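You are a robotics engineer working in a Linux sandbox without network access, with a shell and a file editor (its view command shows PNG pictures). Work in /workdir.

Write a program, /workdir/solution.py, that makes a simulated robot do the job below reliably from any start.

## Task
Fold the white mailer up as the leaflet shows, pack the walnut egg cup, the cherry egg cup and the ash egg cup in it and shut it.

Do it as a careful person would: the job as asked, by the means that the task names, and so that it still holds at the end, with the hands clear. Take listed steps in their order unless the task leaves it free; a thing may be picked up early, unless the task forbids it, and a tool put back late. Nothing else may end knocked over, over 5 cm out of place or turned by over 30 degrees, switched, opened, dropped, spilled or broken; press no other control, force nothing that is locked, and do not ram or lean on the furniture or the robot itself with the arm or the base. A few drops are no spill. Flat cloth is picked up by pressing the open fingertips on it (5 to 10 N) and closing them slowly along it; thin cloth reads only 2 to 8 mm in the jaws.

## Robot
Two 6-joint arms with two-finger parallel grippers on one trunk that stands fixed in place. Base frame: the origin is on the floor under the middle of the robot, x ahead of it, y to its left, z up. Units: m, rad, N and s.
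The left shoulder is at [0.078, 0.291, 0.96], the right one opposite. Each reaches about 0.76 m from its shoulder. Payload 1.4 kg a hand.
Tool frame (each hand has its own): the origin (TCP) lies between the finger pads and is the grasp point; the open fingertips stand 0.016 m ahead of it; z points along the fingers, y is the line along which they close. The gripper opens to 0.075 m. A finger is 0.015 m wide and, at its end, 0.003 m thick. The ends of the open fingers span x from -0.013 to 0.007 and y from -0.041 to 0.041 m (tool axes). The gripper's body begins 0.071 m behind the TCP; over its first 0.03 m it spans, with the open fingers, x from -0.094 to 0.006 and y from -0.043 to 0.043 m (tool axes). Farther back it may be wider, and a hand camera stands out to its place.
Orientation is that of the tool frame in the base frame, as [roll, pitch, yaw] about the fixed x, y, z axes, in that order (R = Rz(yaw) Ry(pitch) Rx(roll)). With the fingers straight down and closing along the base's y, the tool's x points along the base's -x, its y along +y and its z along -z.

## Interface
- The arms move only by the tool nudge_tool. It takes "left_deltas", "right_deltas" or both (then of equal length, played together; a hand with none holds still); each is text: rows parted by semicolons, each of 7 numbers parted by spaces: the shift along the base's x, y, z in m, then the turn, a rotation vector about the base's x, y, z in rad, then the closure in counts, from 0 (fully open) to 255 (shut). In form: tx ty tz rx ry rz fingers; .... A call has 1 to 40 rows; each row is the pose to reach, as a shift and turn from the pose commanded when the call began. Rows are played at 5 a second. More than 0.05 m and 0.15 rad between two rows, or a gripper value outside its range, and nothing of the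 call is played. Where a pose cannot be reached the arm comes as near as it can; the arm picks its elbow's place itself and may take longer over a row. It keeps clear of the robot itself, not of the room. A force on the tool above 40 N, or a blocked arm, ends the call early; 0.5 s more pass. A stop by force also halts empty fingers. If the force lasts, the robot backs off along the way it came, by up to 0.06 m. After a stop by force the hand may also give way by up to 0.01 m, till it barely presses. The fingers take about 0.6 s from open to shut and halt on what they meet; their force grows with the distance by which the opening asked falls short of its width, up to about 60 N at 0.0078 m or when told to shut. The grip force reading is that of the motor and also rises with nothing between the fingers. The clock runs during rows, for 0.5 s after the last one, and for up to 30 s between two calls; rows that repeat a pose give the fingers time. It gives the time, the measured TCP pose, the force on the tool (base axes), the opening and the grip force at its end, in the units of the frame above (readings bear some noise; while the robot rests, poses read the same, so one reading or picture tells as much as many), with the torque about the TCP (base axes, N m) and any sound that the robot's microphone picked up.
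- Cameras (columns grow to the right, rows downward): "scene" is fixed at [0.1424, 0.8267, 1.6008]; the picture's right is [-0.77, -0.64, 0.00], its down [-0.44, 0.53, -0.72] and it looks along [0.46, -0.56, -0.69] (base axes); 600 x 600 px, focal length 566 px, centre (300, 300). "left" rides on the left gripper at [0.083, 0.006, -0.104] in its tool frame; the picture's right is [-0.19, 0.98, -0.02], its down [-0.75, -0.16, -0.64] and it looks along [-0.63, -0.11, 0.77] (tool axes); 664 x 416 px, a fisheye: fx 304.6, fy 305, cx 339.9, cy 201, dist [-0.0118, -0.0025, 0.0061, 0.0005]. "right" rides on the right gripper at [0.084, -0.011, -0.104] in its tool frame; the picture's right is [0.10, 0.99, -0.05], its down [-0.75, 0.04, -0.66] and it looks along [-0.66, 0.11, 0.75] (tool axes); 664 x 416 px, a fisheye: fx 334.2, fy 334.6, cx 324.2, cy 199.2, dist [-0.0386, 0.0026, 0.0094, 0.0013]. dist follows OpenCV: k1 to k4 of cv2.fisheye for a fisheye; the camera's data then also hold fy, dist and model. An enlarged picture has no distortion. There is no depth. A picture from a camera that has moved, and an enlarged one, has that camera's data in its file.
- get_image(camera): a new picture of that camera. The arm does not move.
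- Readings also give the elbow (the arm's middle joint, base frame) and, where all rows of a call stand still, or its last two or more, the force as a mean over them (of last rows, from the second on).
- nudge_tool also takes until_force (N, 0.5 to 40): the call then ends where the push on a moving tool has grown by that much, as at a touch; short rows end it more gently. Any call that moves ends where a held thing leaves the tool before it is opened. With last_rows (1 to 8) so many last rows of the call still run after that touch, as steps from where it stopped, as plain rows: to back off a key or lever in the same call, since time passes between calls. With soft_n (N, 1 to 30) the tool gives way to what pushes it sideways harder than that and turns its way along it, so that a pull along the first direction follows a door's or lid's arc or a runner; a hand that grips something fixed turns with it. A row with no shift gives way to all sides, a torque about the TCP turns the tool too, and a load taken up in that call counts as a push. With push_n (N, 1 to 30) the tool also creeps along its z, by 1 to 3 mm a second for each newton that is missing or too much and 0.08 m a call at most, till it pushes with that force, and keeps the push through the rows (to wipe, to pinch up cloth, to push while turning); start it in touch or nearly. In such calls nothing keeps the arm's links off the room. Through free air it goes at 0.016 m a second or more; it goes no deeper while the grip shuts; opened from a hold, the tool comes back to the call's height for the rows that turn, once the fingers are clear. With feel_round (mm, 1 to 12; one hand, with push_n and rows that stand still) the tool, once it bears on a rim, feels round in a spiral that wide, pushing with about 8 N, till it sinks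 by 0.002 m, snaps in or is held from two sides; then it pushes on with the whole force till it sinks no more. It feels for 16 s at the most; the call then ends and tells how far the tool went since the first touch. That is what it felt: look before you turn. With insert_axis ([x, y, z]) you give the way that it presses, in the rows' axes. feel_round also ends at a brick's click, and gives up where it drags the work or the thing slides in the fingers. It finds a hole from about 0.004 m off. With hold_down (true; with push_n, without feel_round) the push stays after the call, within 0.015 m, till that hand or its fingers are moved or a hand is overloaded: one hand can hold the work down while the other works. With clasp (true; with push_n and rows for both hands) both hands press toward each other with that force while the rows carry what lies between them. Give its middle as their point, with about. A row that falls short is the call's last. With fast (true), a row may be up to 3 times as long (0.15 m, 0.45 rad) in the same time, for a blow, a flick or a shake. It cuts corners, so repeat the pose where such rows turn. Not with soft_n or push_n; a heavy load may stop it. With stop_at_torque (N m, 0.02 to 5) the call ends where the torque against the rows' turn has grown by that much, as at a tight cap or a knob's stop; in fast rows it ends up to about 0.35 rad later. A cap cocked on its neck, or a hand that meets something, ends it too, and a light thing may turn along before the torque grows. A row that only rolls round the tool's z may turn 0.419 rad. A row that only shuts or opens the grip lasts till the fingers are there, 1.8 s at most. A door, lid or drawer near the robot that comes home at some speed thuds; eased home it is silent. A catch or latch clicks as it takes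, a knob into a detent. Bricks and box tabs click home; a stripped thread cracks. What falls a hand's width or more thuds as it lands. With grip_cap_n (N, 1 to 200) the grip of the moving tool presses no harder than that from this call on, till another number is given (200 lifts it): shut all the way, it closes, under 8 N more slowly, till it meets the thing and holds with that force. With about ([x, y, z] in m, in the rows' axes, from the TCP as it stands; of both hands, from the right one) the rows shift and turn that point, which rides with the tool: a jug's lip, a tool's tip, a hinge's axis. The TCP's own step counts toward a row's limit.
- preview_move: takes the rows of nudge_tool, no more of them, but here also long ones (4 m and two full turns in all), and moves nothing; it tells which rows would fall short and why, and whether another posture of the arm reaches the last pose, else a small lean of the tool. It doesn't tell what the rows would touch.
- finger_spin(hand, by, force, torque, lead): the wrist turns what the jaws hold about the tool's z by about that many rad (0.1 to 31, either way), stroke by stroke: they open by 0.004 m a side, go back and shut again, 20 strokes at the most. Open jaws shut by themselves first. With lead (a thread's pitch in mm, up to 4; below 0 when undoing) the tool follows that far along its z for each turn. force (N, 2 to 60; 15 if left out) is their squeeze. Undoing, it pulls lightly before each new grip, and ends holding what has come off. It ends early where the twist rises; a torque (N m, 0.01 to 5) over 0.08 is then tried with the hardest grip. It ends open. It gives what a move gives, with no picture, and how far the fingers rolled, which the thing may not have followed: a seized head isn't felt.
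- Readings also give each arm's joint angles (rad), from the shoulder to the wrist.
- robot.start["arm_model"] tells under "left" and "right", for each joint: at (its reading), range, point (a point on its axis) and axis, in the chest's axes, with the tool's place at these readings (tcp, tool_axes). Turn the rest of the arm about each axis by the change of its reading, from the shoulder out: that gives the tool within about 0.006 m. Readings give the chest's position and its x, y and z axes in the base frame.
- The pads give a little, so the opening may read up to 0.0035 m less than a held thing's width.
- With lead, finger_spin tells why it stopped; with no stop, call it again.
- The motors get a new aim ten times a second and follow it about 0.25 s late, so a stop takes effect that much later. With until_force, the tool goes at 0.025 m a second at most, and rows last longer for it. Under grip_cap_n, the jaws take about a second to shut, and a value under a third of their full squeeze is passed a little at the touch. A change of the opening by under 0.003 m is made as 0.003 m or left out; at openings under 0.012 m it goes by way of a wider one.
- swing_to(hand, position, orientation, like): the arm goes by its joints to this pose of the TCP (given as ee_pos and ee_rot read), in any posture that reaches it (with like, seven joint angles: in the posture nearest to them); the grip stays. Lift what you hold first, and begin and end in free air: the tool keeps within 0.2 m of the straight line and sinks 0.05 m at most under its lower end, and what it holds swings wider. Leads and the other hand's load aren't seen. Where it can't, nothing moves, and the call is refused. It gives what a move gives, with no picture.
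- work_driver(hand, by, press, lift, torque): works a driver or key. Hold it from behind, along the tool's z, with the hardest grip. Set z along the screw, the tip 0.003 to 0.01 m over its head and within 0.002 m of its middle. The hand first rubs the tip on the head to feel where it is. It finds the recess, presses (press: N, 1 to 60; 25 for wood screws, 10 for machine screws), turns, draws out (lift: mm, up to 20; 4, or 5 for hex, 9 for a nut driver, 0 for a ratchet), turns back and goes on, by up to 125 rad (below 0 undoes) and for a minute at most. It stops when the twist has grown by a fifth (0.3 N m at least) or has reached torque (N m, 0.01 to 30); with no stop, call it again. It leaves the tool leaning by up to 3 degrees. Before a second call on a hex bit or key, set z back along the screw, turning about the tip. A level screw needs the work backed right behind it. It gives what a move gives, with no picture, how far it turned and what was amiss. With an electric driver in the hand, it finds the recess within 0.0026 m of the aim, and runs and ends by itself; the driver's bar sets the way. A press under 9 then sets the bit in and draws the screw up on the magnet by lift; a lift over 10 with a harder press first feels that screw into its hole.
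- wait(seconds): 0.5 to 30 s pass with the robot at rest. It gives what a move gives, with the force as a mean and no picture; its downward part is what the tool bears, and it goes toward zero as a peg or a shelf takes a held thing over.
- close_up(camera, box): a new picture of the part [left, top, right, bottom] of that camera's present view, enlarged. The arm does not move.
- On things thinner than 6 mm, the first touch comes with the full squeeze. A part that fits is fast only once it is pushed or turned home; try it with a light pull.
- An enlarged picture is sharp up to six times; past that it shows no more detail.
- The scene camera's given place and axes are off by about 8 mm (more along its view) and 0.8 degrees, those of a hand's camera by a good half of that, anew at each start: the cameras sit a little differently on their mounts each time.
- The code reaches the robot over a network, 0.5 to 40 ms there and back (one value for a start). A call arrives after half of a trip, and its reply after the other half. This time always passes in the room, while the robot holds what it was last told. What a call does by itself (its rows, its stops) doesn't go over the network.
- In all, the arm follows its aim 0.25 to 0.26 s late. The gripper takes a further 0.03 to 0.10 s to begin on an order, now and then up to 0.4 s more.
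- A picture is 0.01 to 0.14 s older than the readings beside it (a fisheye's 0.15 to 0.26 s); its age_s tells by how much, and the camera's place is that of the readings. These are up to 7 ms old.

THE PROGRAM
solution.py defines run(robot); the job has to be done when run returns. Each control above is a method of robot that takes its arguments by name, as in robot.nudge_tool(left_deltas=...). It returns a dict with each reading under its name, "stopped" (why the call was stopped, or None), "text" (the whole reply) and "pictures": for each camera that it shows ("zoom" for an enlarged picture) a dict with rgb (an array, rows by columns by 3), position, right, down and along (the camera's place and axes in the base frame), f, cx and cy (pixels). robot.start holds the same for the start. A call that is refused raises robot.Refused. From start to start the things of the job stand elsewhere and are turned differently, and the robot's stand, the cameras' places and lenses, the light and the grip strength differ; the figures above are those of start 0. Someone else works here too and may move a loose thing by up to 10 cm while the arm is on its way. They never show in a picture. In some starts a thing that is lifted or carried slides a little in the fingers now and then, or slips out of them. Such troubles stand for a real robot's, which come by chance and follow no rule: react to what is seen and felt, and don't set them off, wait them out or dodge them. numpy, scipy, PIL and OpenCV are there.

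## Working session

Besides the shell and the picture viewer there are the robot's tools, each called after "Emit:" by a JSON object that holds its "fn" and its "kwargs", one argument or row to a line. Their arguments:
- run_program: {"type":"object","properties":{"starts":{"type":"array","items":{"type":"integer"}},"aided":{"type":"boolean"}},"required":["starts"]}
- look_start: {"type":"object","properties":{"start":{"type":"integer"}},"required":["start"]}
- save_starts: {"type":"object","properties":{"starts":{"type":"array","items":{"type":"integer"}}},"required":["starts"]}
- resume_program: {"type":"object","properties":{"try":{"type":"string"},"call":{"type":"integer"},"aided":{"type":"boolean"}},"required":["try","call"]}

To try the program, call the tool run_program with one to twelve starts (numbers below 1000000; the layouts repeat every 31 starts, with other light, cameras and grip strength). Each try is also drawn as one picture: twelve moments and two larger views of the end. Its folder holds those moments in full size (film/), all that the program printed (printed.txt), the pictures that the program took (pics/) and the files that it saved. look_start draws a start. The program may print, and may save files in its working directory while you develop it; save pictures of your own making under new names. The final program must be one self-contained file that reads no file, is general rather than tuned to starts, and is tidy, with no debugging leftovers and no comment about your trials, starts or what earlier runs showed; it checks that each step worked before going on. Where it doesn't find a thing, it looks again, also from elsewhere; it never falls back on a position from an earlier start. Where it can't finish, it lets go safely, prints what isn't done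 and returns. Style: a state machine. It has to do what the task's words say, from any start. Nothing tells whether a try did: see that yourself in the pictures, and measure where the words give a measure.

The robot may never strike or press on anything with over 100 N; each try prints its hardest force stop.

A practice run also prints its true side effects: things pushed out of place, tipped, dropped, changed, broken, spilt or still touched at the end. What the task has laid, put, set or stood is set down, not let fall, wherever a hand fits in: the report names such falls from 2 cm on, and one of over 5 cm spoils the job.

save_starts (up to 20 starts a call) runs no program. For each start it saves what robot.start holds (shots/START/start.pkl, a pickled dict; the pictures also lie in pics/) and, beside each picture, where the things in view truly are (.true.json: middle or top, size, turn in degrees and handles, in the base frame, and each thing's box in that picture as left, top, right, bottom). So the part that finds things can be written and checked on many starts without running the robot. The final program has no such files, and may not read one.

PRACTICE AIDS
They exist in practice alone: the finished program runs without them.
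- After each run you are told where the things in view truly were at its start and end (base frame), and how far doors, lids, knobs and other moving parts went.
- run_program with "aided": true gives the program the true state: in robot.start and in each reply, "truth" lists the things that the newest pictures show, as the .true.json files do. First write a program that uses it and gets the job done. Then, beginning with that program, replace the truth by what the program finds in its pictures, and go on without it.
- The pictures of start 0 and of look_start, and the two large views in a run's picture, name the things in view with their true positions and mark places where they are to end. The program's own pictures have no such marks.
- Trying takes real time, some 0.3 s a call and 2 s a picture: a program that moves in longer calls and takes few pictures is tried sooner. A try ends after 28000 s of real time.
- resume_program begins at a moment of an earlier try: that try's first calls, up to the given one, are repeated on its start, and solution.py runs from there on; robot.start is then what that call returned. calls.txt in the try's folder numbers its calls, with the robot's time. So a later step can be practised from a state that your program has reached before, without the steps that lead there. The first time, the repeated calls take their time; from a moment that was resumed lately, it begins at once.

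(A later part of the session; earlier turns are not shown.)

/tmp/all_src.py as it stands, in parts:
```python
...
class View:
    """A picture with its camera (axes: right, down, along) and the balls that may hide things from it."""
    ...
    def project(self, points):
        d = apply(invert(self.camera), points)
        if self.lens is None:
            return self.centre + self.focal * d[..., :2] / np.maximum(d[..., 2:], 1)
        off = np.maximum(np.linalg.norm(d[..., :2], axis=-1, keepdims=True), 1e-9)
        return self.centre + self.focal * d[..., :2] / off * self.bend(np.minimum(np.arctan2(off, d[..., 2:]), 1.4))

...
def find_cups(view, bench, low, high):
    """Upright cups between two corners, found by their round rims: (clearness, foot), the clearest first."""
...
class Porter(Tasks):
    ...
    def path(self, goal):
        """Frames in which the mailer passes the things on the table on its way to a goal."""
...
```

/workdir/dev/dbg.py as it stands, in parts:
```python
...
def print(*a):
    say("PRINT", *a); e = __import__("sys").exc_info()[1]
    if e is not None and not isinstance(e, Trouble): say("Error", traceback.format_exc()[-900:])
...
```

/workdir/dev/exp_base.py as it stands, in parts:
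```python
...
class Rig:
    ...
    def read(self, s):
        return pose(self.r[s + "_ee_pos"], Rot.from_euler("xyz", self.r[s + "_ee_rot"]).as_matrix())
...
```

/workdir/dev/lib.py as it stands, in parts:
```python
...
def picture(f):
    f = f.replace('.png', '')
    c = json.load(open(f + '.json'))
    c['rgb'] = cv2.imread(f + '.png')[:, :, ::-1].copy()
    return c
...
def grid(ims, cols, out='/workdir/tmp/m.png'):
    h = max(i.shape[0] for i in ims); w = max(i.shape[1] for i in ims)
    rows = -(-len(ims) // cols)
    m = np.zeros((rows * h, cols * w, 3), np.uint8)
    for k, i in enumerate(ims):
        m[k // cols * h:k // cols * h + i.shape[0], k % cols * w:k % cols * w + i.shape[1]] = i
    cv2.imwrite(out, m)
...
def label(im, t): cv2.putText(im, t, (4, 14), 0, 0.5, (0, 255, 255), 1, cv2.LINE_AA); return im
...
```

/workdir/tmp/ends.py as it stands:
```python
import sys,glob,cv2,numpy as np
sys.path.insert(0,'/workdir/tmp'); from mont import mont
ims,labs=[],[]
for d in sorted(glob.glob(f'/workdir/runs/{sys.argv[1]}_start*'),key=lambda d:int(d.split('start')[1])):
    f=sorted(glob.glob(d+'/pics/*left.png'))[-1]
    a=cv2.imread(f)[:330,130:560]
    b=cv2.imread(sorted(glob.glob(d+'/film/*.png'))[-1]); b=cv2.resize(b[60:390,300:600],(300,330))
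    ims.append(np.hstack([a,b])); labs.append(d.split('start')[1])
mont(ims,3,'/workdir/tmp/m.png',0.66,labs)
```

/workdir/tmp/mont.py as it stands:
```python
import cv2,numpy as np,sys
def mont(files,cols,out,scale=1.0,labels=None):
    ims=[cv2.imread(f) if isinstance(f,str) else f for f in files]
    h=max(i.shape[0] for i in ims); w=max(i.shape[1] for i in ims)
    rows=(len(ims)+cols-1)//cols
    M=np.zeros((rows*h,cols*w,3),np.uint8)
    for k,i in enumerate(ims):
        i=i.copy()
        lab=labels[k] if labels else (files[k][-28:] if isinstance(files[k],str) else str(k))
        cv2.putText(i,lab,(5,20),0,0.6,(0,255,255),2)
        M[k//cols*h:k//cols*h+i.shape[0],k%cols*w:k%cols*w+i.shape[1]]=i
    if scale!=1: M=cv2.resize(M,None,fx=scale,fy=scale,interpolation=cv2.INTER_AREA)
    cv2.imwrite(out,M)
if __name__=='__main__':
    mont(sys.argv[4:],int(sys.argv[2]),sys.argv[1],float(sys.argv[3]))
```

View /workdir/tmp/m.png

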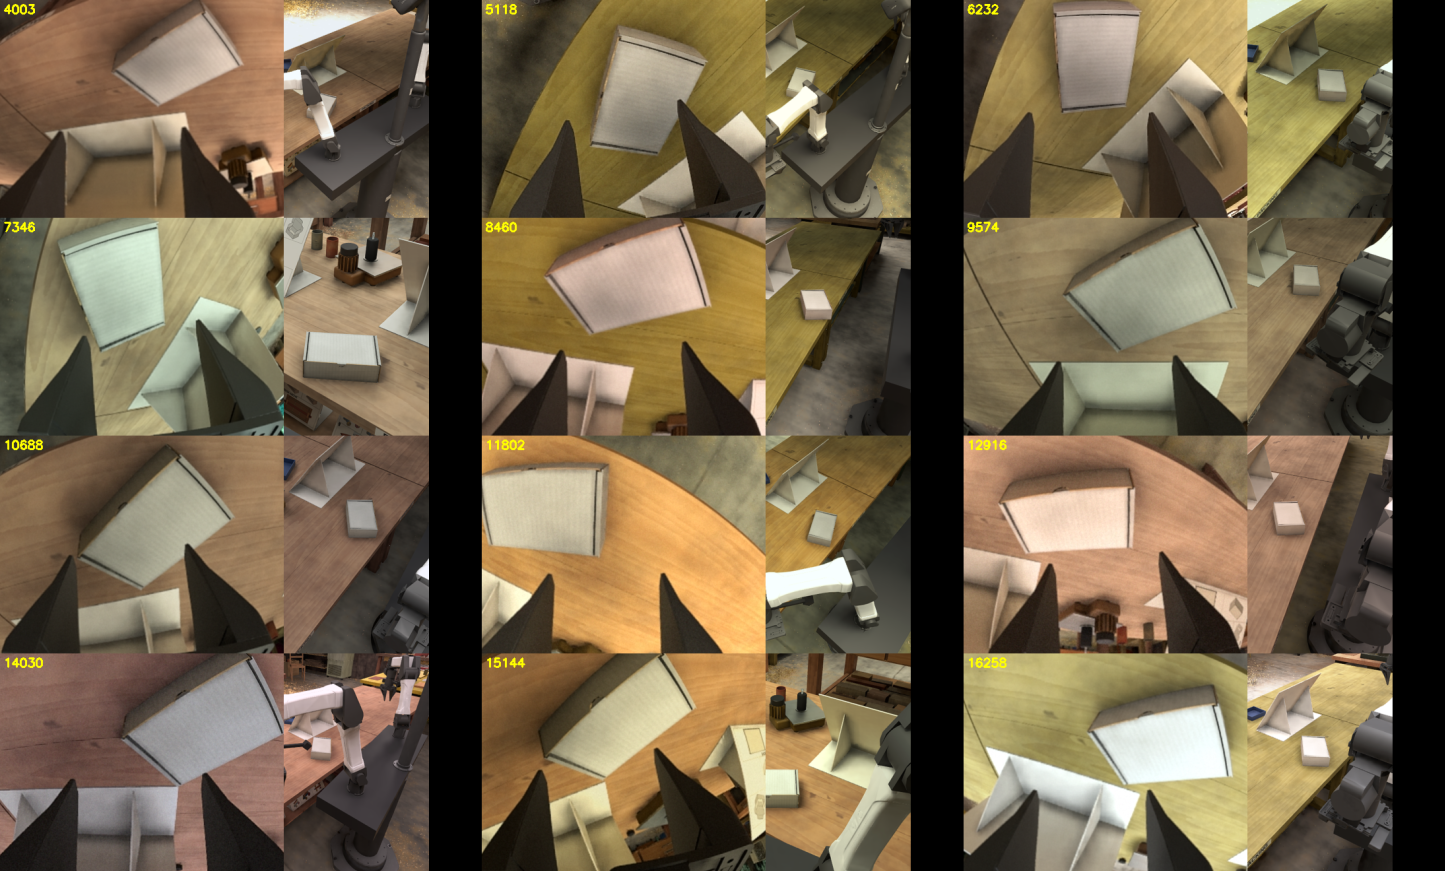

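```bash
cd /workdir; cat > tmp/s6.py <<'E'
exec(open('/workdir/dev/lib.py').read())
class B: pass
for s, fs, h in (('11802', ['050','054','067','072','077','079','084'], 735), ('12916', ['049','051','056','059','061'], 739), ('16258', ['046','048','051','056','058','061'], 746)):
    for f in fs:
        v = View(picture(f'runs/110_start{s}/pics/{f}_right')); b = B(); b.height = h
        b.depth = lambda p: np.full(p.shape[:-1], 100.0); b.clearance = lambda p: np.full(p.shape[:-1], 100.0)
        try: print(s, f, [(round(float(c), 2), foot[:2].round().tolist()) for c, foot in find_cups(v, b, np.array([250, -600, h]), np.array([720, 50, h])) if c > 0.45])
        except Exception as e: print(s, f, e)
E
OMP_NUM_THREADS=1 python3 tmp/s6.py; python3 tmp/mont.py tmp/m2.png 3 0.7 runs/110_start11802/pics/{050,072,079}_right.png runs/110_start12916/pics/{049,051,059}_right.png runs/110_start16258/pics/{046,051,058}_right.png; ls runs/110_start4003/film; ls runs/110_start4003/pics | grep png | tail -22 | tr '\n' ' '
```

```text
11802 050 [(0.78, [539.0, -151.0]), (0.69, [615.0, -199.0]), (0.67, [614.0, -109.0])]
11802 054 [(0.77, [626.0, -211.0]), (0.73, [620.0, -131.0])]
11802 067 [(0.64, [526.0, -401.0])]
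11802 072 [(0.47, [575.0, -234.0])]
11802 077 [(0.7, [571.0, -232.0])]
11802 079 [(0.72, [564.0, -230.0]), (0.62, [590.0, -116.0])]
11802 084 [(0.78, [581.0, -229.0]), (0.72, [611.0, -116.0])]
12916 049 [(0.85, [512.0, -341.0]), (0.82, [465.0, -299.0]), (0.81, [580.0, -275.0])]
12916 051 [(0.85, [510.0, -336.0]), (0.77, [394.0, -320.0]), (0.57, [576.0, -275.0])]
12916 056 []
12916 059 [(0.85, [506.0, -339.0]), (0.8, [575.0, -274.0]), (0.77, [391.0, -321.0])]
12916 061 [(0.87, [504.0, -338.0]), (0.74, [391.0, -320.0]), (0.65, [565.0, -276.0])]
16258 046 [(0.87, [411.0, -209.0]), (0.83, [322.0, -194.0]), (0.75, [538.0, -120.0])]
16258 048 [(0.86, [418.0, -221.0]), (0.85, [329.0, -208.0]), (0.45, [545.0, -126.0])]
16258 051 []
16258 056 []
16258 058 [(0.87, [348.0, -279.0]), (0.86, [329.0, -200.0])]
16258 061 [(0.86, [325.0, -204.0]), (0.85, [342.0, -281.0])]
00_0s.png
01_49s.png
02_112s.png
03_163s.png
04_241s.png
05_350s.png
06_440s.png
07_606s.png
08_850s.png
09_1059s.png
10_1242s.png
11_1417s.png
425_right.png 427_right.png 430_left.png 435_right.png 442_right.png 444_right.png 450_right.png 455_right.png 457_right.png 459_right.png 469_right.png 473_right.png 477_right.png 487_right.png 491_right.png 494_right.png 505_right.png 509_right.png 513_right.png 518_right.png 524_left.png 541_left.png 
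```

View /workdir/tmp/m2.png

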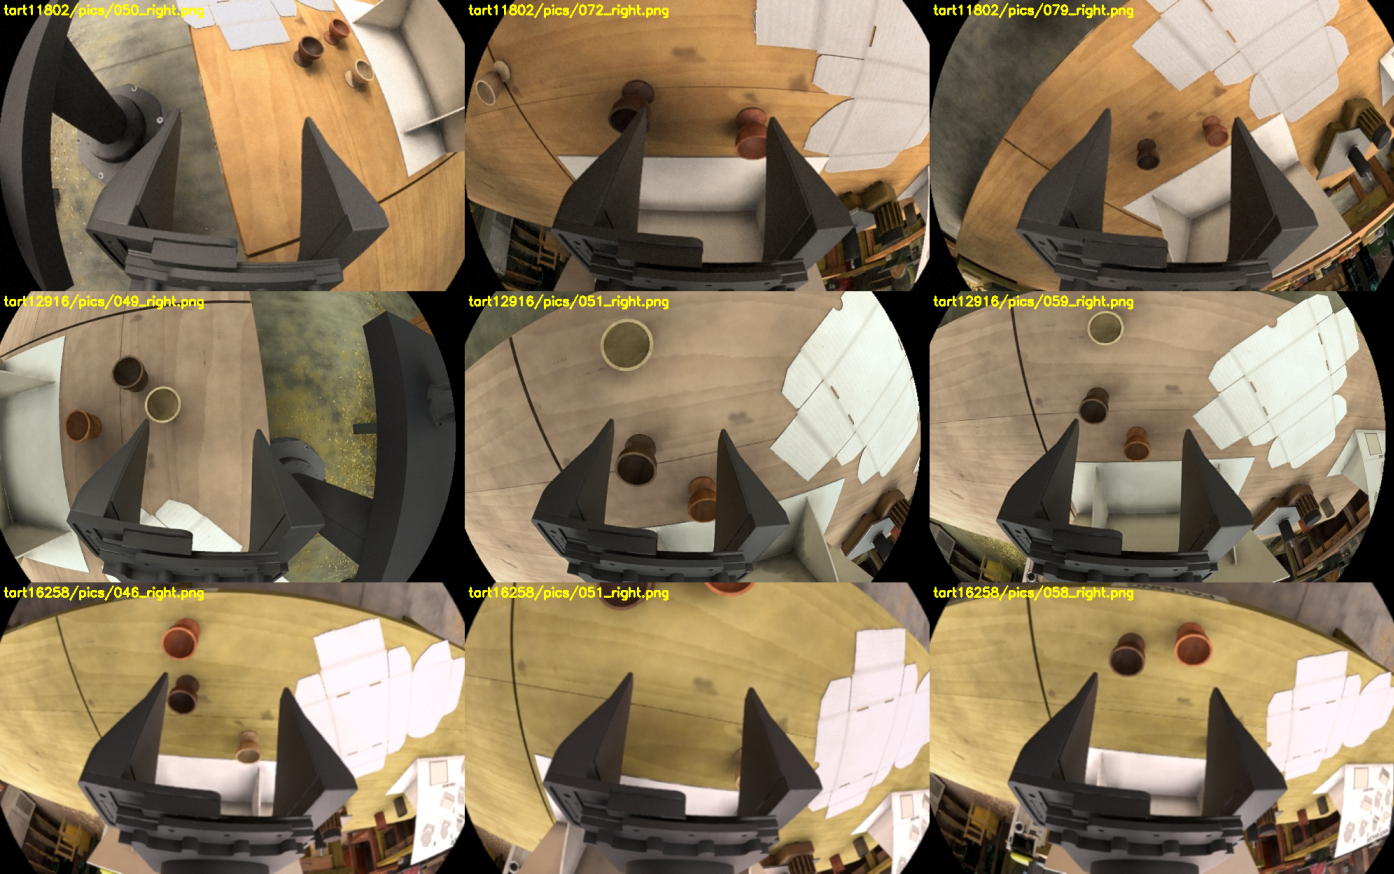

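```bash
cd /workdir; cat > tmp/packed.py <<'E'
exec(open('/workdir/dev/lib.py').read())
class B: pass
ims = []
for d in sorted(glob.glob(f'/workdir/runs/{sys.argv[1]}_start*'), key=lambda d: int(d.split('start')[1])):
    best = None
    for f in sorted(glob.glob(d + '/pics/*_right.png') + glob.glob(d + '/pics/*_left.png'))[-14:]:
        v = View(picture(f)); b = B(); b.height = 742
        b.depth = b.clearance = lambda p: np.full(p.shape[:-1], 100.0)
        try: c = [(c, foot) for c, foot in find_cups(v, b, np.array([330, -130, 742]), np.array([580, 170, 742])) if c > 0.5]
        except Exception: c = []
        s = sum(x[0] for x in c)
        if c and (best is None or s > best[0]): best = s, f, v.project(np.mean([x[1] for x in c], 0) + 25 * Z)
    im = cv2.copyMakeBorder(cv2.imread(best[1]), 150, 150, 150, 150, 0); x, y = best[2].astype(int) + 150
    ims.append(label(im[y - 120:y + 120, x - 150:x + 150].copy(), d.split('start')[1] + ' ' + os.path.basename(best[1])))
grid(ims, 4)
E
OMP_NUM_THREADS=1 python3 tmp/packed.py 110
```

```text
(no output)
```

View /workdir/tmp/m.png

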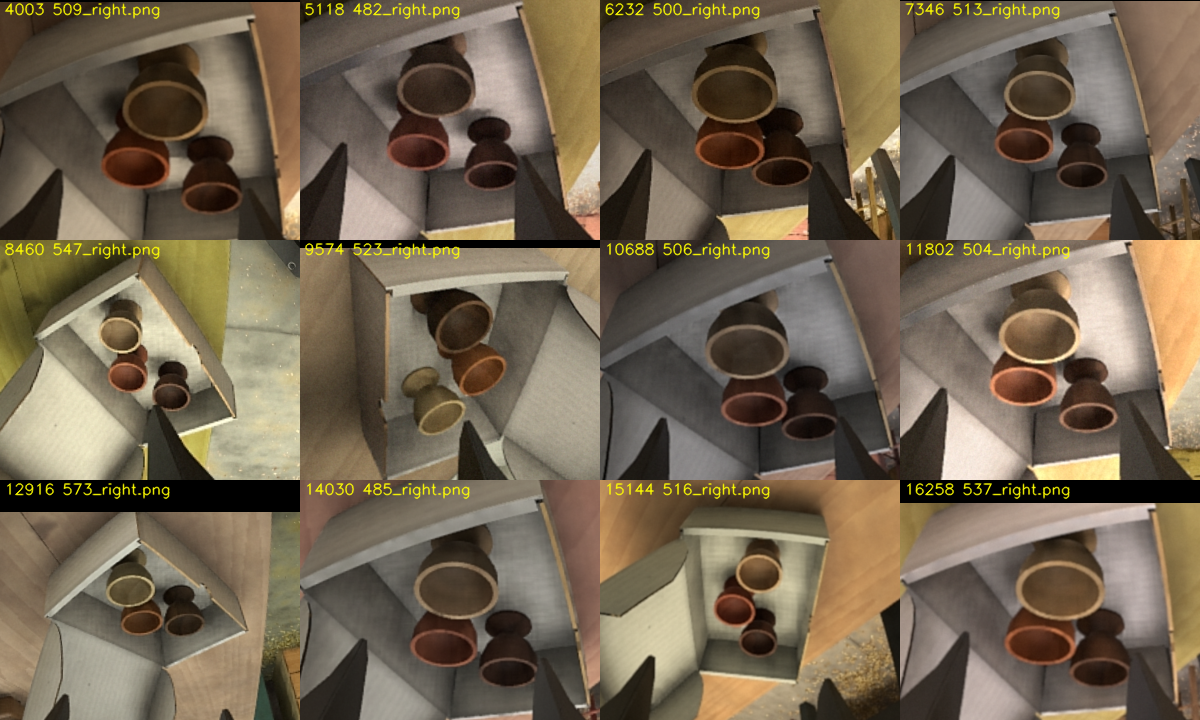

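```bash
cd /workdir; cmp solution.py tmp/final_v2.py && echo same
grep -n "#" solution.py | grep -v "# ------" | cut -c1-150; grep -n "open(\|pickle\|truth\|imwrite\|import " solution.py; python3 -c "
print([31*k+l for k,l in zip(range(2001,30000,2111),[0,2,5,7,9,11,12,13,17,21,27,29])])"
```

```text
same
230:# Mailer frame: origin on the table under the floor's middle, x to the right, y toward the lid, z up.
743:                # What is dark at the foot of a picture is the rack of the jaws.
751:        # Along the edge, shadows and the floor may pass for things.
985:                if arm.push.any() and "is now the measured" in reply["text"]:  # This also ends an idle hand's push.
2380:            self.packed = []  # Cups that are inside already may have slid, so they are looked for anew.
1:import contextlib
2:import copy
3:import functools
4:import itertools
5:import re
6:from collections import Counter, namedtuple
8:import cv2
9:import numpy as np
10:from scipy import ndimage, signal
11:from scipy.optimize import least_squares
12:from scipy.spatial.transform import Rotation
[62031, 127474, 192918, 258361, 323804, 389247, 454689, 520131, 585576, 651021, 716468, 781911]
```

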